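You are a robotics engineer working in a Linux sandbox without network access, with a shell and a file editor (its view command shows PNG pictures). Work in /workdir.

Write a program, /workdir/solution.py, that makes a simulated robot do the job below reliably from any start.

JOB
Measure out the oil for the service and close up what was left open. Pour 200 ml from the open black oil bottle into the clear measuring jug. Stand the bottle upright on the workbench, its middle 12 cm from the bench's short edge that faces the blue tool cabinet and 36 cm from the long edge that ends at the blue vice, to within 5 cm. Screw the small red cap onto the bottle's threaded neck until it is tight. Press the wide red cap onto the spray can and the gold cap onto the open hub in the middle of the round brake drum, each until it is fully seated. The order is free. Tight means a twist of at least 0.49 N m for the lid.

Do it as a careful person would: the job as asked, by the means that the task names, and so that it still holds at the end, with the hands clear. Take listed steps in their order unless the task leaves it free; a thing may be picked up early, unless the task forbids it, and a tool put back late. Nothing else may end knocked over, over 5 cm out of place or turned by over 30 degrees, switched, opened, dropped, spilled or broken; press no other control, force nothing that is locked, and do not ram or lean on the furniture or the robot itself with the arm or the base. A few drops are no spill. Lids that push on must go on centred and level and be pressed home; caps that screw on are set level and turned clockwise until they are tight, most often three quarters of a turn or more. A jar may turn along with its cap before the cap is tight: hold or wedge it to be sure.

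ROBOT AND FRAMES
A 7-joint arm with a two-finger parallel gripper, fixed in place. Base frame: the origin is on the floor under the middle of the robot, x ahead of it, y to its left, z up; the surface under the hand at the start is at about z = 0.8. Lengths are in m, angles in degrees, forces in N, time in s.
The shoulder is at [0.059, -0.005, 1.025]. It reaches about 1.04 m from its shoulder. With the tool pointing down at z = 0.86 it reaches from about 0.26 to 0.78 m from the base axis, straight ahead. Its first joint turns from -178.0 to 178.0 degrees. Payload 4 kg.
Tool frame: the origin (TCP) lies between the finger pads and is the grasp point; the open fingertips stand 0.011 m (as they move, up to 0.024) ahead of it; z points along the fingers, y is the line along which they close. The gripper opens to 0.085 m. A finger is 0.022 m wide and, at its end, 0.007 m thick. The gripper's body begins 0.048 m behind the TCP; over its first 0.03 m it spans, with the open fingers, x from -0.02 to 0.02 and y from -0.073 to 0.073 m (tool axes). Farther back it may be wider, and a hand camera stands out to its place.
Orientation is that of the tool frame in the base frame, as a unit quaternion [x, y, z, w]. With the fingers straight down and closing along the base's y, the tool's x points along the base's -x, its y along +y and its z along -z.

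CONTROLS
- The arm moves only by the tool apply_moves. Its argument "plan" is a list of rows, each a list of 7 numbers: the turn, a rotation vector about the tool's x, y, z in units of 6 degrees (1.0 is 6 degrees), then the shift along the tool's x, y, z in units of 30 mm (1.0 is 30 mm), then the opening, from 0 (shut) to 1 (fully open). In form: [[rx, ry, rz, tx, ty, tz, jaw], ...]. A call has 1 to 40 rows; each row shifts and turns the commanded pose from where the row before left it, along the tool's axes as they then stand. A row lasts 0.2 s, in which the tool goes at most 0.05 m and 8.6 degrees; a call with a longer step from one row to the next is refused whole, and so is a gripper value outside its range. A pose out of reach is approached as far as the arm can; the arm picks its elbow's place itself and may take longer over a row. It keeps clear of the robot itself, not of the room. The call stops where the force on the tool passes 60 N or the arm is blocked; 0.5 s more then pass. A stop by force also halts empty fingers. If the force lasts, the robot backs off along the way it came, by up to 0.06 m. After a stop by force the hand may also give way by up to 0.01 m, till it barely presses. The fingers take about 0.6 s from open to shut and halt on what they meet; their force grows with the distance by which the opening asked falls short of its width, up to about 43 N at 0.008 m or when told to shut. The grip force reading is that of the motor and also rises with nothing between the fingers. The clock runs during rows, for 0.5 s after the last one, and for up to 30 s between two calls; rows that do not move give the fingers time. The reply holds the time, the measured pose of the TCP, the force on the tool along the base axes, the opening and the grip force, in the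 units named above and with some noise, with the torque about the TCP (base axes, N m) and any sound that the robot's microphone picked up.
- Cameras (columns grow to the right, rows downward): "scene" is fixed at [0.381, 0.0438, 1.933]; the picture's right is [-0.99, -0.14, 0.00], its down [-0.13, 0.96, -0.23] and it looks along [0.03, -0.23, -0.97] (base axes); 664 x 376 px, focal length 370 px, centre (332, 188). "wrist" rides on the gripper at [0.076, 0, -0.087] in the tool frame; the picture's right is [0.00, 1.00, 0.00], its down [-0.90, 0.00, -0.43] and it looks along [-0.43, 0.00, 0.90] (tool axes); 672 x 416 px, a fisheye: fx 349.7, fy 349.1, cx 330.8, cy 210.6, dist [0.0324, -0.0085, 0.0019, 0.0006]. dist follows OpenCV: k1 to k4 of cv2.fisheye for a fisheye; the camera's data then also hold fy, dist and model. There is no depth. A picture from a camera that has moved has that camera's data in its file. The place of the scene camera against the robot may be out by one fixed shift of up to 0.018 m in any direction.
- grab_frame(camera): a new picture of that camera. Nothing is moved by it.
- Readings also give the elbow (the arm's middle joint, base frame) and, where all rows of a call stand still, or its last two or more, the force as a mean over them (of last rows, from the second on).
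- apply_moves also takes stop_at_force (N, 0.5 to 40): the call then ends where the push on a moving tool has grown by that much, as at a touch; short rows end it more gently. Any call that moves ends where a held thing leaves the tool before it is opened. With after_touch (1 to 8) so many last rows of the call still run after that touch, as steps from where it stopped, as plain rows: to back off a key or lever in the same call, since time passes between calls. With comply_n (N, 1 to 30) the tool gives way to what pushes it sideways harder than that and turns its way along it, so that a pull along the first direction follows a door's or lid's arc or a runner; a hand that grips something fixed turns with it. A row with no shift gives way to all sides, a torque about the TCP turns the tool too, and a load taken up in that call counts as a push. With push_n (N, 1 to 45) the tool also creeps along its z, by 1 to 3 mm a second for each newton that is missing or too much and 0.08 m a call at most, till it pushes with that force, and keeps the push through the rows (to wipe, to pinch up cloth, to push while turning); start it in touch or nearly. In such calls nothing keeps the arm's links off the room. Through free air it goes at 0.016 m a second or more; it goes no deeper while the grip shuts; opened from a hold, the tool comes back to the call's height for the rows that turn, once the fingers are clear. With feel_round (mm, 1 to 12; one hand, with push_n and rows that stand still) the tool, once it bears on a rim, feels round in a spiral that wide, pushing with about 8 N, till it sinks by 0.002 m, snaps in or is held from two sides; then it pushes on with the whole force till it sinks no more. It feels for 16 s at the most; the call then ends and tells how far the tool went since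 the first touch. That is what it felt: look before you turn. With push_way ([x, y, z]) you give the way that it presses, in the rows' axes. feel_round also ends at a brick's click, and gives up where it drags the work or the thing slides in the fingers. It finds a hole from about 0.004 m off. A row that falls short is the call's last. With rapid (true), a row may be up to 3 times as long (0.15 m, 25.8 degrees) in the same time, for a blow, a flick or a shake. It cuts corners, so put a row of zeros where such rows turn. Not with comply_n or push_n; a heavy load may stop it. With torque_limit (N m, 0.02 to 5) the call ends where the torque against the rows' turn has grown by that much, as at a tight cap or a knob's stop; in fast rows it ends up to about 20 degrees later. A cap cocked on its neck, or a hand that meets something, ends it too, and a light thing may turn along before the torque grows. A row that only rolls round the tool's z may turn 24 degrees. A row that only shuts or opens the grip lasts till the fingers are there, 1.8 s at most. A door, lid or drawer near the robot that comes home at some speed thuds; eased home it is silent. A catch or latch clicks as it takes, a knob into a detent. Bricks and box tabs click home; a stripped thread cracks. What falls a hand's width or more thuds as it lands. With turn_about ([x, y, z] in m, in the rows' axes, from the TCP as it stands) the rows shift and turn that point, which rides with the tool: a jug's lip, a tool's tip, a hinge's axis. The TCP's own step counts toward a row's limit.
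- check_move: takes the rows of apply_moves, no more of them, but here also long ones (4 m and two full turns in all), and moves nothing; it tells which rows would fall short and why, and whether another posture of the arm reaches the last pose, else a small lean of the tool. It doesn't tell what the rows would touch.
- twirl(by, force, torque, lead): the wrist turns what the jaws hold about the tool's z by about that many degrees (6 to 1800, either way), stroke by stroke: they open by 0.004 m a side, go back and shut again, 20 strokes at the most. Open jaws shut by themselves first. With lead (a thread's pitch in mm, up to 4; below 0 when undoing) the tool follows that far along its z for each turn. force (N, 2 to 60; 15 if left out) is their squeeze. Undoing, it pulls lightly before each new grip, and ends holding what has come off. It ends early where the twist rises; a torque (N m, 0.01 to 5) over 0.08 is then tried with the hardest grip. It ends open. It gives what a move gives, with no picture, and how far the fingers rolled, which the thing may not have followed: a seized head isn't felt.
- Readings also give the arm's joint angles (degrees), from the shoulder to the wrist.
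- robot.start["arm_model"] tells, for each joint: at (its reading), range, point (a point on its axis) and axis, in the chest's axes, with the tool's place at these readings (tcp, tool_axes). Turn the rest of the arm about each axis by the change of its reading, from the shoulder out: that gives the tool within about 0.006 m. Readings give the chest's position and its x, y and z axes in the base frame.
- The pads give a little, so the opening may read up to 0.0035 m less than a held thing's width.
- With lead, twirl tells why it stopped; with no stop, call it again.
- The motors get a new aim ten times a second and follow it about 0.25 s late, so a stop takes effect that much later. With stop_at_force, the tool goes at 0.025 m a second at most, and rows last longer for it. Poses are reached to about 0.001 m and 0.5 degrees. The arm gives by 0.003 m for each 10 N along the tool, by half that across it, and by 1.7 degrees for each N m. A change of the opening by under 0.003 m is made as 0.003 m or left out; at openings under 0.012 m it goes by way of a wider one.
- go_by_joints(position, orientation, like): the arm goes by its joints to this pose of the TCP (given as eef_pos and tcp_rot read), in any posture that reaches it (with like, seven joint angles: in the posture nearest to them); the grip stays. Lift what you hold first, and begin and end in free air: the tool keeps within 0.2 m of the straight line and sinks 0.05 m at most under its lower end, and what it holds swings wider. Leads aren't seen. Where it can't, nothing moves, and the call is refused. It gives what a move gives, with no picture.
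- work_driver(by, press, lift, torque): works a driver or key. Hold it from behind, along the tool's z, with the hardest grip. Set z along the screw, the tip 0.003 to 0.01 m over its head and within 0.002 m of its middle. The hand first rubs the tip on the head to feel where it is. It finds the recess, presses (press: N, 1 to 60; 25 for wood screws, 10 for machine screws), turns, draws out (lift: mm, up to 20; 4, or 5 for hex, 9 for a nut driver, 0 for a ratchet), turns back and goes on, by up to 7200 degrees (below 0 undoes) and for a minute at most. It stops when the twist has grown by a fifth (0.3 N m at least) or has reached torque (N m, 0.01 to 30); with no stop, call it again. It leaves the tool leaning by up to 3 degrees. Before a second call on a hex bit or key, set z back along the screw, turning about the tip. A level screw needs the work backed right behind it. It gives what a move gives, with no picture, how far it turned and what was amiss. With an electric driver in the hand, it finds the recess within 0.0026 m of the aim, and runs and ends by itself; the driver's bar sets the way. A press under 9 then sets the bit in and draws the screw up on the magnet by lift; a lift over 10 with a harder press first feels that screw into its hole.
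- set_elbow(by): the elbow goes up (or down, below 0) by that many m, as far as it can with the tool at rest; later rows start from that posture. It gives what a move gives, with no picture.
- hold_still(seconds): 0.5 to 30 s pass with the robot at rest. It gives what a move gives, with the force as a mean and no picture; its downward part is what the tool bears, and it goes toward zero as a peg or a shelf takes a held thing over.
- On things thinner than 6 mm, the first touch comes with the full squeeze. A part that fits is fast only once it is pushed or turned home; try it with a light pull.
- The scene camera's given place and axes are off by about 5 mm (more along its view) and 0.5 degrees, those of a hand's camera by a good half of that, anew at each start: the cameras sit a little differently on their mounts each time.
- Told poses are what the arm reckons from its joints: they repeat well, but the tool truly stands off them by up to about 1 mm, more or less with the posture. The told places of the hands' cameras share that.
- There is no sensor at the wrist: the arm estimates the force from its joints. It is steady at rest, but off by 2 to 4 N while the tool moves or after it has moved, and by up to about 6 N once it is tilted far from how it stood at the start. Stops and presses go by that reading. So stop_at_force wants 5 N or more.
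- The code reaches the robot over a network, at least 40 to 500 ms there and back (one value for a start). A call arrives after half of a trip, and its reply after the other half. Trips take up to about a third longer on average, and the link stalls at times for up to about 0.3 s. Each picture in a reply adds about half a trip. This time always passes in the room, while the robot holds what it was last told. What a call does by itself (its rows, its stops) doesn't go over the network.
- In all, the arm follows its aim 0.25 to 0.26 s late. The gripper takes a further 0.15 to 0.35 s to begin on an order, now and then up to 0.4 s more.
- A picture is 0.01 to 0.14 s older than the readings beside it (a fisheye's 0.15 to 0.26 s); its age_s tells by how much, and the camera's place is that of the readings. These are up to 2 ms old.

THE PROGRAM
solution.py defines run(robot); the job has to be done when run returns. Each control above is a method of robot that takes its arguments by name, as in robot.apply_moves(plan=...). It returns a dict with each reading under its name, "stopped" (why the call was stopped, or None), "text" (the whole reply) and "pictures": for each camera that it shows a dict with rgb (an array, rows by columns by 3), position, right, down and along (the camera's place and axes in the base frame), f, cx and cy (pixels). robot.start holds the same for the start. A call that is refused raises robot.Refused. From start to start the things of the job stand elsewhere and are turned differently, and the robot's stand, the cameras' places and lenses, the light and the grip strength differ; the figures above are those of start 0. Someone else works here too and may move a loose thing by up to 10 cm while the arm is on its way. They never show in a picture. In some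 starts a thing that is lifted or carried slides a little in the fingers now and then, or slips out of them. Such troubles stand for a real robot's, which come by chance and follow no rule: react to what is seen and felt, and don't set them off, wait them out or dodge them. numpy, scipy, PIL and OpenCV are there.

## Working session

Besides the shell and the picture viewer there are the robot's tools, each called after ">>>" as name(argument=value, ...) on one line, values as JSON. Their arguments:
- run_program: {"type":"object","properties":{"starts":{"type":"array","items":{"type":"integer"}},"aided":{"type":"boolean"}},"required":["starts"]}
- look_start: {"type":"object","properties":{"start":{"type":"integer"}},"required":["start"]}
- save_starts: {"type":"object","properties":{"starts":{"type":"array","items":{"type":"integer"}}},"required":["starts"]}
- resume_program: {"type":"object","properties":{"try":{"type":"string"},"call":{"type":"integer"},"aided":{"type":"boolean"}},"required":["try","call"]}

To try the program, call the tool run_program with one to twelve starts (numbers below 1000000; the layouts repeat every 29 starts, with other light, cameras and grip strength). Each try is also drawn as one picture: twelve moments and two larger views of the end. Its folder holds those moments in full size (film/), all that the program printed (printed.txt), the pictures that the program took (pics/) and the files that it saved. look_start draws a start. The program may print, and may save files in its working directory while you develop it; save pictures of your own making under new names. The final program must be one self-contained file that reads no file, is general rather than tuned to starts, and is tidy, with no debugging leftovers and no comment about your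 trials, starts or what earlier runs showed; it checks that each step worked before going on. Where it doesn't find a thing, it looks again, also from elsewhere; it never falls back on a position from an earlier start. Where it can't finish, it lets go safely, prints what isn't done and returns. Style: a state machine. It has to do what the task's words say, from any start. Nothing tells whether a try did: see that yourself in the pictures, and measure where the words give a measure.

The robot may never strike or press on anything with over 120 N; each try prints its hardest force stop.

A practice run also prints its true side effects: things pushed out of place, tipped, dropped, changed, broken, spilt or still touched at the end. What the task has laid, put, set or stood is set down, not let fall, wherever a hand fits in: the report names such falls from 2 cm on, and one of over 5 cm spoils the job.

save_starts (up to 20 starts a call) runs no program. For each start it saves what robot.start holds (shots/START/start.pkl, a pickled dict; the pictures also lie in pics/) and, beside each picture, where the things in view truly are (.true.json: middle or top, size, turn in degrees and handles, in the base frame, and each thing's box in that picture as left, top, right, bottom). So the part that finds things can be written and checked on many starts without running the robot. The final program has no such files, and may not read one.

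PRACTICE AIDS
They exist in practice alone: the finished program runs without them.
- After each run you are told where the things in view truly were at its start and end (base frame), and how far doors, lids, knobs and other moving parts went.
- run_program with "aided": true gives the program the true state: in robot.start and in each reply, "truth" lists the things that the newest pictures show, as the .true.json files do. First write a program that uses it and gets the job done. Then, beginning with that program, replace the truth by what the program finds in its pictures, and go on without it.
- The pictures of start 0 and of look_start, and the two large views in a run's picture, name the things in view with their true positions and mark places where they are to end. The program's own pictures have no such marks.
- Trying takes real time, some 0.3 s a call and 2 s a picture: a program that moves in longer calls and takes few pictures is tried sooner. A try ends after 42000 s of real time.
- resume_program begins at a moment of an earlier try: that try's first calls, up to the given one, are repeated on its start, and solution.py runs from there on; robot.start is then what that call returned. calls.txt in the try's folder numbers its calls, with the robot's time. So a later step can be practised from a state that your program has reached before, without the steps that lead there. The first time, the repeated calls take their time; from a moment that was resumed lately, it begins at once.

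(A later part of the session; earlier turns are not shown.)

```bash
cd /workdir; cat dev/p1_geometry.py dev/p2_motion.py
```

```text
"""Service job at the workbench: measure out 200 ml of oil, stand the bottle at its place, fit three caps.

The job is a state machine (class Job). Below it lie a motion layer (Kinematics, Room, Arm) and a vision layer
(View, Eye and the find_* / fit_* functions). Lengths are in m, angles in degrees, joint angles in radians.
"""
from collections import Counter, namedtuple

import cv2
import numpy as np
from scipy import ndimage, optimize
from scipy.spatial.transform import Rotation

UP = np.array([0.0, 0.0, 1.0])
LEVEL = np.eye(3)
BENCH_Z = 0.8


class Trouble(Exception):
    """A step did not work out; the state machine decides how to go on."""


# ---------------------------------------------------------------------------------------------------- geometry

def unit(v):
    v = np.asarray(v, float)
    return v / np.linalg.norm(v, axis=-1, keepdims=True)


def turn(axis, degrees):
    return Rotation.from_rotvec(unit(axis) * np.radians(degrees)).as_matrix()


def heading(azimuth):
    return np.array([np.cos(np.radians(azimuth)), np.sin(np.radians(azimuth)), 0.0])


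def azimuth_of(v):
    return float(np.degrees(np.arctan2(v[1], v[0])))


def at(xy, height):
    """The point that lies this high over the bench."""
    return np.array([xy[0], xy[1], BENCH_Z + height])


def leaning(azimuth, lean):
    """Tool axes with the fingers leaning from straight down toward the azimuth, the camera on that side."""
    return turn(UP, azimuth) @ turn([0, 1, 0], -lean) @ np.diag([1.0, -1.0, -1.0])


def facing(rot):
    """The azimuth that leaning() takes for these tool axes."""
    return azimuth_of(rot[:, 1]) + 90


def wrapped(degrees, period=360):
    return (degrees + period / 2) % period - period / 2


def angle_between(a, b):
    return float(np.degrees(Rotation.from_matrix(a.T @ b).magnitude()))


def chain(outer, inner):
    """A pose (place, axes) that is given in the frame of another pose."""
    return outer[0] + outer[1] @ inner[0], outer[1] @ inner[1]


def undo(pose):
    return -pose[1].T @ pose[0], pose[1].T


def raised(pose, by):
    return pose[0] + by * UP, pose[1]


def backed(pose, by):
    return pose[0] - by * pose[1][:, 2], pose[1]


def rolled(pose, by):
    return pose[0], pose[1] @ turn(UP, by)


def slant(pose):
    """The angle between a pose's z axis and that of its frame."""
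    return float(np.degrees(np.arccos(np.clip(pose[1][2, 2], -1, 1))))


def apart(a, b):
    """The level distance of two places."""
    return float(np.linalg.norm(np.asarray(a)[:2] - np.asarray(b)[:2]))


def line(start, end, step=0.03, swing=6.0, count=None):
    """Evenly spaced poses from one pose (left out) to another."""
    (p0, r0), (p1, r1) = start, end
    spin = Rotation.from_matrix(r0.T @ r1).as_rotvec()
    n = count or max(1, int(np.ceil(max(np.linalg.norm(p1 - p0) / step, np.degrees(np.linalg.norm(spin)) / swing))))
    return [(p0 + (p1 - p0) * k / n, r0 @ Rotation.from_rotvec(spin * k / n).as_matrix()) for k in range(1, n + 1)]


def circle(radius, count=72):
    a = np.linspace(0, 2 * np.pi, count, endpoint=False)
    return radius * np.stack([np.cos(a), np.sin(a), 0 * a], 1)


# ------------------------------------------------------------------------------------------------------ motion

def mirrored(balls):
    return [(x, s * y, z, r) for x, y, z, r in balls for s in ((1, -1) if y else (1,))]


# The hand as balls (x, y, z, radius) in the tool frame.
FINGER_BALLS = np.array(mirrored([(0, 0.046, 0.002, 0.011), (0, 0.048, -0.018, 0.013)]))
HAND_BALLS = np.array(mirrored([
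    (0, 0.055, -0.045, 0.02), (0, 0.055, -0.075, 0.02), (0, 0.05, -0.1, 0.018), (0, 0.02, -0.078, 0.028),
    (0, 0, -0.115, 0.04), (0, 0, -0.15, 0.04), (0, 0, -0.19, 0.04), (0, 0, -0.23, 0.042), (0, 0, -0.27, 0.047),
    (0.083, 0, -0.104, 0.022), (0.062, 0.03, -0.156, 0.025), (0.062, 0, -0.156, 0.025),
    (-0.038, 0, -0.105, 0.022), (-0.038, 0, -0.125, 0.022)]))
NO_BALLS = np.zeros((0, 4))
# The post on the robot's stand, and the head that it carries.
POST_XY, POST_RADIUS = np.array([-0.04, 0.17]), 0.025
HEAD_AT, HEAD_RADIUS = np.array([-0.04, 0.17, 1.5]), 0.075


def placed(balls, tcp, tool):
    """The centres of the tool frame's balls at each of a batch of poses."""
    return tcp[:, None] + balls[:, :3] @ tool.transpose(0, 2, 1)


def post_gap(centres, radii):
    """Least distance of the balls from the post, its head, and the unseen room behind the robot."""
    post = np.linalg.norm(centres[..., :2] - POST_XY, axis=-1) - POST_RADIUS
    head = np.linalg.norm(centres - HEAD_AT, axis=-1) - HEAD_RADIUS
    return np.minimum(np.minimum(post, head) - radii, centres[..., 0] + 0.25).min(-1, initial=1)


class Kinematics:
    """Forward and inverse kinematics for whole batches of postures."""

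    def __init__(self, start):
        model = start["arm_model"]
        axes, origin = np.array(start["chest axes"]).T, np.array(start["chest position"])
        self.rest = np.radians(model["at"])
        self.low, self.high = np.radians(model["range"]).T
        self.points = np.array(model["point"]) @ axes.T + origin
        self.axes = unit(np.array(model["axis"]) @ axes.T)
        self.tcp = axes @ np.array(model["tcp"]) + origin
        self.tool = Rotation.from_matrix(axes @ np.array(model["tool_axes"]).T).as_matrix()
        self.cross = np.array([np.cross(np.eye(3), a) for a in self.axes])

    def forward(self, q):
        """TCP, tool axes, joint points and joint axes of each posture."""
        change = np.atleast_2d(q) - self.rest
        rot, shift = np.tile(np.eye(3), (len(change), 1, 1)), np.zeros((len(change), 3))
        points, axes = np.empty((2, len(change), 7, 3))
        for i, k in enumerate(self.cross):
            points[:, i], axes[:, i] = rot @ self.points[i] + shift, rot @ self.axes[i]
            a = change[:, i, None, None]
            rot = rot @ (np.eye(3) + np.sin(a) * k + (1 - np.cos(a)) * (k @ k))
            shift = points[:, i] - rot @ self.points[i]
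        return rot @ self.tcp + shift, rot @ self.tool, points, axes

    def inverse(self, p, rot, q, rounds=40):
        """Postures that reach the poses with the elbow swung as in the seeds q, and whether each one does."""
        q = np.array(np.atleast_2d(q), float)
        swing = q[:, 2].copy()
        for k in range(rounds + 1):
            tcp, tool, points, axes = self.forward(q)
            spin = Rotation.from_matrix(rot @ tool.transpose(0, 2, 1)).as_rotvec()
            error = np.concatenate([p - tcp, 0.3 * spin], 1)
            if k == rounds:
                return q, np.linalg.norm(error, axis=1) < 0.001
            jac = np.concatenate([np.cross(axes, tcp[:, None] - points), 0.3 * axes], 2).transpose(0, 2, 1)
            damping = (1e-4 + 0.05 * (error ** 2).sum(1))[:, None, None] * np.eye(6)
            inverse = np.linalg.solve(jac @ jac.transpose(0, 2, 1) + damping, jac).transpose(0, 2, 1)
            step = (inverse @ error[..., None])[..., 0]
            if k < rounds - 4:
                ease = np.maximum(0, self.low + 0.3 - q) - np.maximum(0, q - self.high + 0.3)
                ease[:, 2] += 0.3 * (swing - q[:, 2])
                step += ease - (inverse @ (jac @ ease[..., None]))[..., 0]
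            step /= np.maximum(1, np.abs(step).max(1) / 0.4)[:, None]
            q = np.clip(q + step, self.low + 0.04, self.high - 0.04)

    def in_reach(self, p, rot):
        """Whether the wrist's middle lies within the arm's length of the shoulder at these poses."""
        shoulder, elbow, wrist = self.points[[1, 3, 5]]
        length = np.linalg.norm(elbow - shoulder) + np.linalg.norm(wrist - elbow)
        return np.linalg.norm(p + rot @ ((wrist - self.tcp) @ self.tool) - shoulder, axis=-1) < length + 0.01

    def strain(self, q):
        """How awkward postures are: joints near their ends, the elbow swung out or behind the shoulder."""
        near = np.maximum(0, 0.35 - np.minimum(q - self.low, self.high - q))
        return 12 * (near ** 2).sum(-1) + 0.5 * q[..., 2] ** 2 + np.minimum(0, q[..., 1] + 0.3) ** 2

    def seeds(self, p):
        facing = np.arctan2(p[1], p[0] - self.points[0, 0])
        wrists = [(0, 0.9, 0, 0), (0, -0.7, 0, 0), (0, 0.9, 2, 0), (0, 0.9, -2, 0)]
        wrists += [(s * 1.5, b * 1.2, -s * b * 1.2, s * b * 0.6) for s in (1, -1) for b in (1, -1)]
        return np.array([[facing + aside + 0.7 * q3, 0.5, q3, 1.7, q5, q6, q7]
                         for q5, q6, q7, aside in wrists for q3 in (0, 0.7, -0.7)])


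class Room:
    """What the arm has to keep clear of: upright things of known shape, and mapped clutter of known height."""

    def __init__(self):
        self.things = {}
        self.layers = []

    def put(self, name, *posts):
        """Each post is (end, other end, radius, height): a rounded upright slab on the bench."""
        self.things[name] = posts

    def gap(self, centres, radii, skip=()):
        """Least distance of the balls (last axis) from the bench and from what stands on it."""
        xy, z = centres[..., :2], centres[..., 2]
        walls = [(grid.read(distance, xy), height) for grid, distance, height in self.layers]
        for name, posts in self.things.items():
            for a, b, radius, height in posts if name not in skip else ():
                along = np.clip((xy - a) @ (b - a) / max((b - a) @ (b - a), 1e-9), 0, 1)
                walls.append((np.linalg.norm(xy - a - along[..., None] * (b - a), axis=-1) - radius, height))
        least = z - (0 if "bench" in skip else BENCH_Z)
        for aside, height in walls:
            above = z - BENCH_Z - height
            outside = np.hypot(np.maximum(aside, 0), np.maximum(above, 0))
            least = np.minimum(least, outside + np.minimum(np.maximum(aside, above), 0))
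        return (least - radii).min(-1, initial=1)


class Arm:
    """Plans and makes moves, and keeps the newest readings."""

    def __init__(self, robot, room):
        self.robot, self.room = robot, room
        self.kin = Kinematics(robot.start)
        self.reply = robot.start
        self.sounds = ""
        self.jaw = 1.0
        self.load = NO_BALLS
        self.random = np.random.default_rng(0)

    @property
    def p(self):
        return np.array(self.reply["eef_pos"])

    @property
    def rot(self):
        return Rotation.from_quat(self.reply["tcp_rot"]).as_matrix()

    @property
    def pose(self):
        return self.p, self.rot

    @property
    def q(self):
        return np.radians(self.reply["joint angles"])

    @property
    def width(self):
        return self.reply["gripper_width"]

    def grips(self):
        """Whether something is squeezed between the fingers."""
        return self.reply["grasp_force"] > 4 and self.width > 0.012

    # Planning

    def hand_gap(self, tcp, tool, skip, load):
        """Least distance of the hand and its load from the room. Only fingers and load may skip the bench."""
        parts = (HAND_BALLS, set(skip) - {"bench"}), (FINGER_BALLS, skip), (load, skip)
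        return np.min([self.room.gap(placed(balls, tcp, tool), balls[..., 3], free) for balls, free in parts], 0)

    def arm_gap(self, q, skip, load):
        """Least distance of the arm from the room, and of arm, hand and load from the robot itself."""
        tcp, tool, points, _ = self.kin.forward(q)
        share = np.linspace(0, 1, 7)[:, None]
        upper = points[:, 1, None] * (1 - share) + points[:, 3, None] * share
        lower = points[:, 3, None] * (1 - share) + points[:, 5, None] * share
        links = np.concatenate([upper[:, 2:], lower], 1)
        trunk = np.concatenate([upper[:, :5], points[:, 1, None] - np.outer([0.08, 0.16, 0.24], UP)], 1)
        gaps = [self.room.gap(links, 0.06, set(skip) - {"bench"}), post_gap(links, 0.06)]
        for balls in (HAND_BALLS, FINGER_BALLS, load):
            centres = placed(balls, tcp, tool)
            own = np.linalg.norm(centres[:, :, None] - trunk[:, None], axis=-1).min(2) - balls[..., 3] - 0.065
            gaps += [own.min(1, initial=1), post_gap(centres, balls[..., 3])]
        return np.min(gaps, 0)

    def clearance(self, q):
        return np.minimum(self.hand_gap(*self.kin.forward(q)[:2], (), self.load), self.arm_gap(q, (), self.load))

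    def postures(self, places, axes):
        """All postures found for each pose: their joint angles and the index of their pose."""
        seeds = np.array([self.kin.seeds(p) for p in places])
        index = np.repeat(np.arange(len(places)), seeds.shape[1])
        q, reached = self.kin.inverse(places[index], axes[index], seeds.reshape(-1, 7))
        fresh = np.zeros(len(q), bool)
        fresh[np.unique(np.column_stack([index, np.round(q * 2)]), axis=0, return_index=True)[1]] = True
        return q[reached & fresh], index[reached & fresh]

    def options(self, paths, costs=0.0, skip=(), load=None, laden=range(99), here=False, wanted=0.03, least=0.008):
        """Ways to follow equally long paths of poses, best first: (cost, index of the path, first posture).

        The load is in the hand at the poses that laden names. With here, all begin in the arm's present posture.
        """
        places, axes = (np.array([[pose[part] for pose in path] for path in paths]) for part in (0, 1))
        loads = [(self.load if load is None else load) if k in laden else NO_BALLS for k in range(len(paths[0]))]
        gap = np.min([self.hand_gap(places[:, k], axes[:, k], skip, balls) for k, balls in enumerate(loads)], 0)
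        index = np.flatnonzero((gap > least) & self.kin.in_reach(places, axes).all(1))
        q = np.tile(self.q, (len(index), 1))
        if len(index) and not here:
            q, among = self.postures(places[index, 0], axes[index, 0])
            index = index[among]
        first, strain, gap = q, np.zeros(len(q)), gap[index]
        for k, balls in enumerate(loads):
            if not len(q):
                return []
            after, reached = self.kin.inverse(places[index, k], axes[index, k], q, 10)
            gap = np.minimum(gap, self.arm_gap(after, skip, balls))
            strain = np.maximum(strain, self.kin.strain(after))
            good = reached & (gap > least) & (np.abs(after - q).max(1) < 1.0)
            q, index, first, strain, gap = after[good], index[good], first[good], strain[good], gap[good]
        cost = strain + 2 * (np.maximum(0, wanted - gap) / wanted) ** 2 + 0.08 * np.abs(first - self.q).sum(1)
        cost += np.broadcast_to(costs, len(paths))[index]
        return [(cost[i], index[i], first[i]) for i in np.argsort(cost) if cost[i] < np.inf]

    def price(self, paths, costs=0.0, **limits):
        """The cost of the best way to follow one of these paths."""
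        return min((option[0] for option in self.options(paths, costs, **limits)), default=np.inf)

    def route(self, goal, upright=None):
        """Postures to pass on the way to a goal. An upright axis of the tool frame stays near the vertical."""
        start = self.q
        share = np.linspace(0, 1, 25)[:, None, None]
        ends = self.clearance(np.array([start, goal])) - 0.003

        def passable(near, far, gap):
            q = (near * (1 - share) + far * share).reshape(-1, 7)
            tcp, tool = self.kin.forward(q)[:2]
            away = np.linalg.norm(tcp - self.kin.forward(near)[0], axis=1)
            good = self.clearance(q) > np.minimum(0.035, gap + 0.15 * away)
            if upright is not None:
                good &= (tool @ upright)[:, 2] > np.cos(np.radians(28))
            return good.reshape(len(share), -1).all(0)

        half = ((start + goal) / 2)[None]
        if passable(start, half, ends[0])[0] and passable(goal, half, ends[1])[0]:
            return [goal]
        for spread in (0.2, 0.35, 0.5, 0.7, 1.0):
            mix = self.random.uniform(0, 1, (300, 1))
            vias = start * mix + goal * (1 - mix) + self.random.normal(0, spread, (300, 7)) * [1, 1, 0.3, 1, 1, 1, 1]
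            vias = np.clip(vias, self.kin.low + 0.15, self.kin.high - 0.15)
            vias = vias[self.clearance(vias) > 0.04]
            for end, gap in zip((start, goal), ends):
                vias = vias[passable(end, vias, gap)] if len(vias) else vias
            if len(vias):
                length = np.linalg.norm(vias - start, axis=1) + np.linalg.norm(vias - goal, axis=1)
                return [vias[np.argmin(length + self.kin.strain(vias))], goal]
        return None

    def hops(self, start, end):
        """A straight way in joint space, cut into pieces along which the tool goes nearly straight."""
        tcp = self.kin.forward(np.linspace(start, end, 9))[0]
        if np.linalg.norm(tcp - np.linspace(tcp[0], tcp[-1], 9), axis=1).max() < 0.04:
            return [end]
        return self.hops(start, (start + end) / 2) + self.hops((start + end) / 2, end)

    # Moving

    def call(self, control, **arguments):
        """Works one of the robot's controls. Tells whether it ran to its end."""
        self.reply = control(**arguments)
        self.sounds += "".join(text for text in self.reply["text"].splitlines() if text.startswith("heard"))
        return not self.reply["stopped"]

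    def travel(self, goal, upright=None):
        """Goes to a posture by the joints. Tells whether it got there."""
        way = self.route(goal, upright)
        if way is None:
            return False
        for a, b in zip([self.q] + way, way):
            for q in self.hops(a, b):
                tcp, tool = self.kin.forward(q)[:2]
                try:
                    arrived = self.call(self.robot.go_by_joints, position=tcp[0].tolist(), like=np.degrees(q).tolist(),
                                        orientation=Rotation.from_matrix(tool[0]).as_quat().tolist())
                except self.robot.Refused:
                    return False
                if not arrived:
                    raise Trouble("the arm was stopped on its way: " + self.reply["stopped"])
        return True

    def rise(self, by):
        """Lifts the hand straight up, if it can."""
        path = [raised(self.pose, by * share) for share in (0.5, 1)]
        if self.options([path], here=True, least=min(0, self.clearance(self.q[None])[0]) - 0.005):
            self.trace(path, 0.02)

    def reach(self, paths, costs=0.0, upright=None, **limits):
        """Goes to the beginning of the best of several paths and tells which one that is."""
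        options = self.options(paths, costs, **limits)
        for count in (2, 4, 8, 16) if options else ():
            for _, index, q in options[:count]:
                if self.travel(q, upright):
                    return index
            self.rise(0.06)
        raise Trouble("no way found for the arm")

    def follow(self, poses, step, swing, **options):
        """Straight moves through these poses. Tells whether the tool got to the last."""
        poses = [pose for a, b in zip([self.pose] + poses, poses) for pose in line(a, b, step, swing)]
        rows = []
        for (p0, r0), (p1, r1) in zip([self.pose] + poses, poses):
            spin = Rotation.from_matrix(r0.T @ r1).as_rotvec(degrees=True)
            rows.append([*(spin / 6).tolist(), *(r0.T @ (p1 - p0) / 0.03).tolist(), self.jaw])
        for k in range(0, len(rows), 40):
            p, rot = poses[k:k + 40][-1]
            if not self.call(self.robot.apply_moves, plan=rows[k:k + 40], **options):
                return False
            if np.linalg.norm(self.p - p) > 0.025 or angle_between(self.rot, rot) > 6:
                return False
        return True

    def trace(self, poses, step=0.03, swing=6.0):
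        if not self.follow(poses, step, swing):
            raise Trouble("a move fell short: %s" % (self.reply["stopped"] or "out of reach"))

    def withdraw(self, by):
        """Takes the push off the tool, which has given way to it, and lifts it."""
        clear = raised(self.pose, by)
        self.follow([clear], 0.02, 6)
        self.trace([clear], 0.02)

    def touch(self, pose, force):
        """Creeps toward a pose until something is felt. Tells whether something was."""
        return not self.follow([pose], 0.005, 3, stop_at_force=force)

    def press(self, force, rows, **options):
        """Pushes down with a force. The arm gives way inward as it does, and is led that way so as not to shove."""
        way = unit(-UP - 0.25 * heading(azimuth_of(self.p))) if not options else -UP
        self.call(self.robot.apply_moves, plan=[[0, 0, 0, 0, 0, 0, self.jaw]] * rows, push_n=force,
                  push_way=(way @ self.rot).tolist(), **options)

    def roll(self, turns, **options):
        """Turns the tool about its own axis, clockwise from above, by so many degrees a row."""
        if not self.call(self.robot.apply_moves, plan=[[0, 0, by / 6, 0, 0, 0, self.jaw] for by in turns], **options):
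            raise Trouble("a turn was stopped: " + self.reply["stopped"])

    def grip(self, width):
        self.jaw = float(np.clip(width / 0.085, 0, 1))
        self.call(self.robot.apply_moves, plan=[[0, 0, 0, 0, 0, 0, self.jaw]])

    def wait(self, seconds=0.5):
        """Rests, and gives the mean force on the tool."""
        self.call(self.robot.hold_still, seconds=seconds)
        return np.array(self.reply["mean force"])
```

```bash
cd /workdir; cat dev/p3_view.py dev/p4_find.py
```

```text
# ------------------------------------------------------------------------------------------------------ vision

CAMERA_AT = np.array([0.0761, 0.0, -0.0865])
CAMERA_SLANT = 25.5
CAMERA_AXES = np.array([[0.0, 1, 0], [-1, 0, 0], [0, 0, 1]]) @ turn([0, 1, 0], CAMERA_SLANT)


def camera_pose(place, azimuth, lean):
    """The tool's pose that puts the hand's camera at a place, looking down and by lean toward the azimuth."""
    rot = leaning(azimuth, lean + CAMERA_SLANT)
    return place - rot @ CAMERA_AT, rot


def fingertip(width):
    """How far the fingertips stand ahead of the TCP at this opening."""
    return 0.0247 - 0.057 * (1 - np.sqrt(1 - ((width / 2 - 0.0053) / 0.057) ** 2))


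def sample(image, uv):
    """The picture's values at these pixels (an array of any shape by 2)."""
    flat = np.nan_to_num(uv).astype(np.float32).reshape(-1, uv.shape[-2], 2)
    values = cv2.remap(image, flat, None, cv2.INTER_LINEAR, borderMode=cv2.BORDER_CONSTANT)
    return values.reshape(uv.shape[:-1] + image.shape[2:])


def ramp(value, low, high):
    return np.clip((value - low) / (high - low), 0, 1)


class Grid:
    """A square map of the bench's plane: rows follow y, columns follow x."""

    def __init__(self, centre, half, cell):
        count = int(round(half / cell))
        self.cell, self.size = cell, 2 * count + 1
        self.corner = np.asarray(centre[:2], float) - count * cell

    def points(self, height):
        y, x = np.mgrid[:self.size, :self.size] * self.cell
        return np.stack([x + self.corner[0], y + self.corner[1], np.full(x.shape, BENCH_Z + height)], -1)

    def read(self, values, xy):
        index = (xy - self.corner) / self.cell
        return ndimage.map_coordinates(values, [index[..., 1], index[..., 0]], order=1, mode="nearest")

    def peak(self, values):
        row, column = np.unravel_index(np.argmax(values), values.shape)
        return self.corner + self.cell * np.array([column, row]), float(values[row, column])


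class Lens:
    """The hand camera's fisheye model, in the camera's axes."""

    def __init__(self, picture):
        self.focal = np.array([picture["f"], picture["fy"]])
        self.centre = np.array([picture["cx"], picture["cy"]])
        self.bend = np.array([*picture["dist"][::-1], 1.0])
        self.shape = picture["rgb"].shape[:2]

    def pixel(self, points):
        off = np.hypot(points[..., 0], points[..., 1]) + 1e-12
        angle = np.arctan2(off, points[..., 2])
        return points[..., :2] * (angle * np.polyval(self.bend, angle ** 2) / off)[..., None] * self.focal + self.centre

    def ray(self, pixels):
        flat = (np.asarray(pixels, float) - self.centre) / self.focal
        angle = bent = np.linalg.norm(flat, axis=-1, keepdims=True) + 1e-12
        for _ in range(6):
            angle = bent / np.polyval(self.bend, angle ** 2)
        return np.concatenate([flat * np.sin(angle) / bent, np.cos(angle)], -1)


def hand_mask(shape, width):
    """Where a picture is free of the fingers at this opening."""
    mask = np.ones(shape, np.uint8)
    shut = 1 - width / 0.085
    left = np.array([[-9, 425], [-9, 375], [40, 325], [120, 322], [180, 250], [222, 250], [226, 312], [198, 392],
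                     [255, 392], [340, 398], [340, 425]], float)
    left[2:8] += shut * np.array([[95, -20], [115, -25], [122, -15], [116, -15], [116, -15], [140, 0]])
    cv2.fillPoly(mask, [np.int32(left), np.int32(np.column_stack([664 - left[:, 0], left[:, 1]]))], 0)
    mask[-40:, -12:] = 0
    return cv2.erode(mask, cv2.getStructuringElement(cv2.MORPH_ELLIPSE, (25, 25)), borderValue=1).astype(np.float32)


def edge_map(colours):
    """Edges as two channels, cos and sin of twice the normal's angle, each times the edge's distinctness."""
    gx, gy = (cv2.Sobel(colours, -1, *way, scale=0.125) for way in ((1, 0), (0, 1)))
    xx, yy, xy = (gx * gx).sum(2), (gy * gy).sum(2), (gx * gy).sum(2)
    strength = np.sqrt(xx + yy) + 1e-6
    scale = strength * (2 * cv2.GaussianBlur(strength, (0, 0), 3) + 0.012)
    return np.dstack([xx - yy, 2 * xy]) / scale[..., None]


class View:
    """A picture of the hand's camera, with the camera's pose corrected by the mount's error."""

    def __init__(self, picture, width=0.085, mount=np.zeros(6)):
        self.lens = Lens(picture)
        self.rgb = picture["rgb"].astype(np.float32)
        self.free = hand_mask(self.lens.shape, width)
        self.told = np.array(picture["position"]), np.array([picture["right"], picture["down"], picture["along"]])
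        self.correct(mount)
        mix = np.float32([[1, -1, 0], [0, 1, -1], [1 / 3, 1 / 3, 1 / 3]])
        self.colours = np.log(cv2.GaussianBlur(self.rgb, (0, 0), 0.7) + 10) @ mix.T
        self.edges = edge_map(self.colours)
        self.maps = {}

    def correct(self, mount):
        place, axes = self.told
        self.place = place + mount[:3] @ axes
        self.axes = Rotation.from_rotvec(mount[3:]).as_matrix() @ Rotation.from_matrix(axes).as_matrix()

    def balance(self, tint):
        """Sorts the pixels into colour classes, relative to the bench, whose tint is given."""
        red, yellow = (self.colours[..., :2] - tint).transpose(2, 0, 1)
        red = np.where((self.rgb[..., 0] > 243) & (self.rgb[..., 2] < 240), np.maximum(red, 0), red)
        light = self.colours[..., 2]
        off = np.hypot(cv2.GaussianBlur(red, (0, 0), 1.5), cv2.GaussianBlur(yellow, (0, 0), 1.5))
        benchlike = light[(off < 0.03) & (self.free > 0) & (light > 4.3)]
        light = light - (np.median(benchlike) if len(benchlike) > 2000 else 5.2)
        self.maps = {
            "red": ramp(red, 0.15, 0.35),
            "rust": ramp(red, 0.05, 0.15) * ramp(red, 0.5, 0.35) * ramp(light, -0.8, -0.5),
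            "gold": ramp(yellow - red, 0.08, 0.22) * ramp(light, -0.7, -0.4),
            "oil": ramp(yellow, 0.05, 0.12) * ramp(light, -0.15, -0.35),
            "blue": ramp(-yellow, 0.2, 0.35),
            "dark": ramp(light, -0.45, -0.85),
            "bench": ramp(off, 0.07, 0.035) * ramp(light, -0.7, -0.45) * ramp(light, 0.4, 0.25)}

    def hide(self, shape, pose, margin=9):
        """Takes the pixels that a thing covers out of use."""
        for _, hull in shape.hulls(self, pose):
            hull = np.int32(np.clip(hull, -2000, 2000))
            cv2.fillPoly(self.free, [hull], 0)
            cv2.polylines(self.free, [hull], True, 0, 2 * margin)

    def pixel(self, points):
        return self.lens.pixel((points - self.place) @ self.axes.T)

    def ray(self, pixels):
        return self.lens.ray(pixels) @ self.axes


def bench_tint(views):
    """The commonest tint among the light pixels of views that mostly show the bench."""
    tints = np.concatenate([cv2.GaussianBlur(view.colours, (0, 0), 2)[40:240:4, 130:540:4].reshape(-1, 3)
                            for view in views])
    tints = tints[tints[:, 2] > np.median(tints[:, 2]) - 0.3, :2]
    tint = np.median(tints, 0)
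    for _ in range(10):
        tint = tints[np.linalg.norm(tints - tint, axis=1) < 0.025].mean(0)
    return tint


def find_mount(views):
    """The error of the camera's mount (shift, turn), from features that several views have in common."""
    sift = cv2.SIFT_create(1200, contrastThreshold=0.008, enable_precise_upscale=True)
    features = []
    for view in views:
        points, codes = sift.detectAndCompute(view.rgb.mean(2).astype(np.uint8), view.free.astype(np.uint8))
        features.append((view.lens.ray([point.pt for point in points]), codes))
    matches = []
    for i, j in zip(*np.triu_indices(len(views), 1)):
        if np.linalg.norm(views[i].place - views[j].place) > 0.04:
            for best, second in cv2.BFMatcher().knnMatch(features[i][1], features[j][1], k=2):
                if best.distance < 0.8 * second.distance:
                    matches.append((i, j, *features[i][0][best.queryIdx], *features[j][0][best.trainIdx]))
    matches = np.array(matches)

    def misses(mount):
        """By what angle the two rays of each match miss each other, and the height at which they pass."""
        for view in views:
            view.correct(mount)
        places, axes = np.array([view.place for view in views]), np.array([view.axes for view in views])
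        i, j = matches[:, :2].astype(int).T
        a, b = np.einsum("nk,nkl->nl", matches[:, 2:5], axes[i]), np.einsum("nk,nkl->nl", matches[:, 5:], axes[j])
        base, normal = places[j] - places[i], np.cross(a, b)
        depth = (np.cross(base, b) * normal).sum(1) / (normal ** 2).sum(1)
        miss = (base * unit(normal)).sum(1) / np.abs(depth)
        return miss, (places[i, 2] + depth * a[:, 2] - BENCH_Z) * np.linalg.norm(normal, axis=1) / np.abs(depth)

    matches = matches[np.abs(misses(np.zeros(6))[0]) < 0.025]
    spread = np.array([0.003] * 3 + [0.005] * 3)
    mount = np.zeros(6)
    for tolerance, flat in ((0.004, 0), (0.0015, 0.012), (0.001, 0.005), (0.001, 0.003)):
        on_bench = np.abs(misses(mount)[1]) < flat

        def errors(x):
            miss, height = misses(x * spread)
            return np.concatenate([miss / tolerance, height[on_bench] / tolerance, x])

        mount = optimize.least_squares(errors, mount / spread, loss="cauchy").x * spread
    return mount


def ring(radius, height, count=48):
    return circle(radius, count) + height * UP


def oblong(length, width, corner, height, middle=0.0):
    """A level rectangle with round corners."""
    points = circle(corner, 32) @ turn(UP, 360 / 64)
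    return points + np.sign(points) * [length / 2 - corner, width / 2 - corner, 0] + [middle, 0, height]


def lathed(*profile):
    return np.concatenate([ring(radius, height) for radius, height in profile])


class Shape:
    """The looks of a thing, about the middle of its foot.

    parts are convex clouds of points; rims are closed edges that show from above; cues are what singles it out
    on the bench: (map, height, inner radius, outer radius, weight); sure is the least fit that is believed.
    """

    def __init__(self, sure, height, parts, rims=(), cues=(), colour=None):
        self.sure, self.height = sure, height
        self.parts, self.rims, self.cues, self.colour = parts, list(rims), cues, colour
        self.radius = max((np.abs(part[:, 1]).max() for part in parts), default=0)

    def hulls(self, view, pose):
        pixels = [view.pixel(part @ pose[1].T + pose[0]).astype(np.float32) for part in self.parts]
        corners = [cv2.convexHull(uv, returnPoints=False)[:, 0] for uv in pixels]
        return [(part[i], uv[i]) for part, uv, i in zip(self.parts, pixels, corners)]

    def outline(self, view, pose):
        """Points along the edges: where they are, their normals in the picture, which are contour, which are seen."""
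        hulls = self.hulls(view, pose)
        found = []
        for k, loop in enumerate([hull[0] for hull in hulls] + self.rims):
            loop = np.concatenate([loop, loop[:1]])
            steps = np.linalg.norm(np.diff(view.pixel(loop @ pose[1].T + pose[0]), axis=0), axis=1)
            way = np.concatenate([[0], np.cumsum(steps)])
            marks = np.linspace(0, way[-1], int(np.clip(way[-1] / 4, 16, 100)), endpoint=False)
            points, ahead, behind = (np.stack([np.interp(marks + shift, way, c, period=way[-1]) for c in loop.T], 1)
                                     for shift in (0, 1.5, -1.5))
            uv, a, b = (view.pixel(x @ pose[1].T + pose[0]) for x in (points, ahead, behind))
            outer = np.ones(len(uv), bool)
            for j, (_, other) in enumerate(hulls):
                if j != k < len(hulls):
                    outer &= [cv2.pointPolygonTest(other, point, False) < 0 for point in uv.tolist()]
            normals = unit((a - b) @ [[0, -1], [1, 0]] + 1e-9)
            seen = sample(view.free, uv[None])[0] > 0.99
            found.append([part[outer] for part in (points, normals, np.full(len(uv), k < len(hulls)), seen)])
        return [np.concatenate(part) for part in zip(*found)]


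SHAPES = {
    "small cap": Shape(
        0.7, 0.022, [lathed((0.0197, 0), (0.0197, 0.0195), (0.0185, 0.021))], [],
        [("red", 0.012, 0, 0.018, 1), ("red", 0.012, 0.03, 0.038, -2), ("edge", 0.018, 0.018, 0.023, 0.5)], "red"),
    "wide cap": Shape(
        0.7, 0.046, [lathed((0.0322, 0), (0.0317, 0.042), (0.0287, 0.045))], [],
        [("red", 0.023, 0.018, 0.032, 1), ("red", 0.023, 0.056, 0.066, -1), ("edge", 0.04, 0.03, 0.036, 0.5)], "red"),
    "gold cap": Shape(
        0.58, 0.03, [lathed((0.024, 0), (0.028, 0.0095), (0.028, 0.012), (0.022, 0.0272), (0.01, 0.03))], [],
        [("gold", 0.012, 0, 0.028, 1.5), ("gold", 0.012, 0.04, 0.05, -1.5), ("edge", 0.012, 0.026, 0.031, 0.5)],
        "gold"),
    "drum": Shape(
        0.4, 0.068, [lathed((0.0933, 0), (0.0933, 0.0076), (0.0866, 0.0465), (0.0851, 0.0485))],
        [ring(0.0291, 0.0677), ring(0.0237, 0.0677)],
        [("rust", 0.048, 0.068, 0.082, 1), ("rust", 0.048, 0, 0.04, -1), ("edge", 0.048, 0.083, 0.089, 0.5)]),
    "can": Shape(
        0.3, 0.161, [lathed((0.0323, 0), (0.0321, 0.1265), (0.0245, 0.1426), (0.016, 0.149))],
        [ring(0.0319, 0.1265), ring(0.016, 0.149)],
        [("edge", 0.127, 0.029, 0.035, 1), ("edge", 0.149, 0.013, 0.019, 0.5), ("red", 0.004, 0.026, 0.035, 0.6),
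         ("red", 0.04, 0, 0.028, -0.5), ("bench", 0.127, 0, 0.028, -0.5), ("dark", 0.127, 0, 0.028, -0.5),
         ("red", 0.127, 0, 0.028, -0.5)]),
    "jug": Shape(
        0.26, 0.145, [lathed((0.0507, 0.002), (0.056, 0.14), (0.0592, 0.144))],
        [ring(0.0592, 0.144), ring(0.0478, 0.0044)],
        [("edge", 0.144, 0.056, 0.062, 1.5), ("edge", 0.004, 0.045, 0.052, 1.5), ("dark", 0.127, 0, 0.04, -0.5),
         ("red", 0.127, 0, 0.04, -1)]),
    "bottle": Shape(
        0.55, 0.223,
        [np.concatenate([oblong(0.1095, 0.046, 0.0186, 0), oblong(0.1175, 0.054, 0.0186, 0.008),
                         oblong(0.1175, 0.054, 0.0186, 0.147), oblong(0.1017, 0.0524, 0.0242, 0.1626),
                         ring(0.0185, 0.194)]), lathed((0.0165, 0.194), (0.0165, 0.21))], [],
        [("dark", 0.16, 0, 0.026, 0.6), ("dark", 0.2, 0, 0.016, 0.4), ("bench", 0.012, 0, 0.026, -0.5),
         ("bench", 0.09, 0, 0.026, -0.5), ("dark", 0.16, 0.075, 0.09, -0.6), ("dark", 0.012, 0.075, 0.09, -0.3)],
        "dark"),
    "handle": Shape(
        0.1, 0.145, [np.concatenate([oblong(0.035, 0.017, 0.002, h, 0.078) for h in (0.124, 0.131)]),
                     np.concatenate([oblong(0.011, 0.017, 0.002, h, 0.0955) for h in (0.031, 0.124)])],
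        [np.array([[-0.0713 + 0.0203 * abs(k), 0.03 * k, 0.144] for k in (-1, 0, 1, 0)])]),
    "vice": Shape(
        0.55, 0.125, [np.concatenate([oblong(0.13, 0.17, 0.022, h) for h in (0, 0.014)]),
                     np.concatenate([oblong(0.054, 0.142, 0.003, h, 0.0565) for h in (0.082, 0.125)])], [],
        [("blue", 0.04, 0, 0.05, 1), ("blue", 0.0, 0.1, 0.14, -1), ("blue", 0.127, 0, 0.05, 0.3)], "blue"),
    "corner": Shape(0.3, 0, [], [np.outer(np.abs(np.linspace(-0.6, 0.6, 61)), way) for way in ((-1, 0, 0), (0, -1, 0))]),
}

# The rim of each cap's top, which shows from close by.
TOP_RIMS = {"gold cap": ring(0.022, 0.0272), "wide cap": ring(0.03, 0.0445), "small cap": ring(0.019, 0.0205)}
CAP_ON_BOTTLE = 0.205 * UP, LEVEL


def resting(name, middle, tilt, yaw):
    """The pose of a thing that stands (tilt 0), lies with its top toward the yaw (90) or stands on its top (180)."""
    half, rot = SHAPES[name].height / 2, turn(UP, yaw) @ turn([0, 1, 0], tilt)
    return at(middle, SHAPES[name].radius if tilt == 90 else half) - half * rot[:, 2], rot


def middle_of(name, pose):
    return pose[0] + SHAPES[name].height / 2 * pose[1][:, 2]


def tilt_of(pose):
    """The tilt of the resting pose that is nearest to this one."""
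    return 90 * round(slant(pose) / 90)


def settled(name, pose):
    """The resting pose on the bench that is nearest to this one."""
    middle, tilt = resting(name, middle_of(name, pose), tilt_of(pose), 0), tilt_of(pose)
    rot = turn(np.cross(UP, pose[1][:, 2]) + 1e-12, tilt - slant(pose)) @ pose[1]
    return middle_of(name, middle) - SHAPES[name].height / 2 * rot[:, 2], rot


class Chart:
    """Views laid over one another on level planes, where what lies at a plane's height comes out sharp."""

    def __init__(self, views, centre, half):
        self.views, self.grid = views, Grid(centre, half, 0.003)
        self.pixels = {}

    def layer(self, kind, height):
        """The sum of a map over the views, and the number of views that see each cell."""
        if height not in self.pixels:
            points = self.grid.points(height).astype(np.float32)
            self.pixels[height] = [view.pixel(points) for view in self.views]
        total = count = 0
        for view, uv in zip(self.views, self.pixels[height]):
            free = cv2.erode(sample(view.free, uv), np.ones((3, 3)))
            if kind == "edge":
                total = total + edge_map(sample(view.colours, uv)) * free[..., None]
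            else:
                total = total + sample(view.maps[kind], uv) * free
            count = count + free
        return total, count

    def response(self, cues):
        score = 0
        for kind, height, inner, outer, weight in cues:
            offsets = Grid((0, 0), outer, self.grid.cell).points(0)
            radius, angle = np.hypot(offsets[..., 0], offsets[..., 1]), np.arctan2(offsets[..., 1], offsets[..., 0])
            kernel = np.float32((radius >= inner) & (radius <= outer))
            kernel /= kernel.sum()
            total, count = self.layer(kind, height)
            if kind == "edge":
                total = sum(cv2.filter2D(total[..., k], -1, kernel * wave(2 * angle))
                            for k, wave in enumerate((np.cos, np.sin)))
            else:
                total = cv2.filter2D(total, -1, kernel)
            score = score + weight * total / np.maximum(cv2.filter2D(count, -1, kernel), min(1.5, len(self.views) * 0.7))
        return score

    def candidates(self, shape, allowed, count=4):
        """The likeliest places of a thing, with their scores."""
        xy = self.grid.points(0)[..., :2]
        score = np.where(allowed(xy), self.response(shape.cues), -9)
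        for _ in range(count):
            place, value = self.grid.peak(score)
            score[np.linalg.norm(xy - place, axis=-1) < 0.045] = -9
            yield place, value


def fit(shape, views, pose, spread, rounds=5, frame=LEVEL):
    """Moves a pose (foot, axes) until the shape's edges lie on those of the views. Gives the pose and how well.

    spread tells how far the pose may be off along and about the axes of frame.
    """
    random = np.random.default_rng(0)
    outlines = [shape.outline(view, pose) for view in views]
    whole = np.mean([len(seen) for *_, seen in outlines])
    evidence = max(sum(seen.sum() for *_, seen in outlines), (0.45 if len(views) == 1 else 1.2) * whole)
    outlines = [[part[seen] for part in parts] for *parts, seen in outlines]
    pivot = shape.height / 2 * UP

    def moved(changes):
        rot = Rotation.from_rotvec(changes[:, 3:] @ frame.T, degrees=True).as_matrix() @ pose[1]
        return pose[0] + changes[:, :3] @ frame.T + pose[1] @ pivot - rot @ pivot, rot

    def scores(changes):
        p, rot = moved(changes)
        total = np.zeros(len(changes))
        for view, (points, normals, contour) in zip(views, outlines):
            if len(points):
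                uv = view.pixel(p[:, None] + points @ rot.transpose(0, 2, 1))
                wave = np.stack([normals[:, 0] ** 2 - normals[:, 1] ** 2, 2 * normals.prod(1)], 1)
                total += (sample(view.edges, uv) * wave).sum((1, 2))
                if shape.colour:
                    inside, outside = (sample(view.maps[shape.colour], uv + side * normals) for side in (-3, 3))
                    total += 0.5 * (inside - outside) @ contour
        return total / evidence

    best = np.zeros(6)
    changes = random.uniform(-1, 1, (300, 6)) * spread
    for _ in range(rounds):
        changes[0] = best
        values = scores(changes)
        elite = changes[np.argsort(-values)[:10]]
        best = elite[0]
        changes = best + random.normal(0, 0.45, (100, 10)) @ (elite - elite.mean(0))
    p, rot = moved(best[None])
    return (p[0], rot[0]), float(values.max())


def level_spread(shift, spin=0.0):
    return np.array([shift, shift, 0, 0, 0, spin])


def best_fit(shape, views, poses, spread, frame=LEVEL):
    """The best fit from several first guesses."""
    pose = max((fit(shape, views, pose, spread, 3, frame) for pose in poses), key=lambda result: result[1])[0]
    return fit(shape, views, fit(shape, views, pose, spread / 2, 5, frame)[0], spread / 5, 5, frame)


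def locate(name, chart, allowed, tilts=(0,)):
    """Where a thing rests within the allowed area, at one of these tilts: (pose, how well it fits)."""
    found = []
    for place, likely in chart.candidates(SHAPES[name], allowed):
        for tilt in tilts:
            if name == "vice":
                yaws, spread = azimuth_of(-place) + np.arange(-75, 76, 25), level_spread(0.035, 14)
            elif name == "bottle":
                yaws, spread = range(0, 180, 30), level_spread(0.02, 17)
            else:
                yaws, spread = (range(0, 360, 30), level_spread(0.012, 17)) if tilt == 90 else ([0], level_spread(0.007))
            pose, quality = best_fit(SHAPES[name], chart.views, [resting(name, place, tilt, yaw) for yaw in yaws], spread)
            quality *= bool(allowed(middle_of(name, pose)[:2]))
            found.append((quality + 0.5 * likely, pose, quality))
    return max(found, key=lambda result: result[0])[1:]


def shows_hollow(name, view, pose):
    """Whether a standing cap shows its inside, which lies in shade, rather than its top."""
    top = at(pose[0], SHAPES[name].height)
    away, radius = azimuth_of(top - view.place), 0.95 * TOP_RIMS[name][:, 0].max()
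    far_half = top + [[share * radius * heading(away + aside) for aside in range(-75, 76, 15)]
                      for share in (0.5, 0.7, 0.85)]
    around = view.pixel(Grid(top, 0.15, 0.005).points(0))
    bench = sample(view.rgb[..., 0], around)[sample(view.maps["bench"], around) > 0.5]
    return len(bench) > 50 and np.percentile(sample(view.rgb[..., 0], view.pixel(far_half)), 25) < 0.92 * np.median(bench)


JUG_FLOOR = 0.0031


def jug_radius(height):
    return 0.0466 + 0.072 * height


def jug_millilitres(level):
    return 1e6 * np.pi / (3 * 0.072) * (jug_radius(level) ** 3 - jug_radius(JUG_FLOOR) ** 3)


def read_oil(view, jug):
    """The millilitres in the jug, from where the oil ends on its far wall, or None if that can't be made out."""
    heights = np.arange(0, 0.075, 0.0002)
    ways = np.array([heading(azimuth_of(jug - view.place) + aside) for aside in range(-50, 51, 2)])
    uv = view.pixel(jug + jug_radius(heights)[:, None, None] * ways + heights[:, None, None] * UP)
    uv = uv[:, sample(view.free, uv[:250]).min(0) > 0.99]
    if uv.shape[1] < 15:
        return None
    oil = sample(view.maps["oil"], uv).mean(1)
    ending = np.convolve(oil, np.repeat([-1, 1], 25) / 25, "same")[25:-25]
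    rough = 25 + int(np.argmax(ending))
    if ending.max() < 0.3:
        return 0.0 if oil[:50].mean() < 0.2 else None
    rise = ndimage.gaussian_filter1d(sample(view.rgb, uv)[..., 2], 3, axis=0, order=1)[rough - 15:rough + 20]
    return jug_millilitres(np.median(heights[rough - 15 + np.argmax(rise, 0)]))
```

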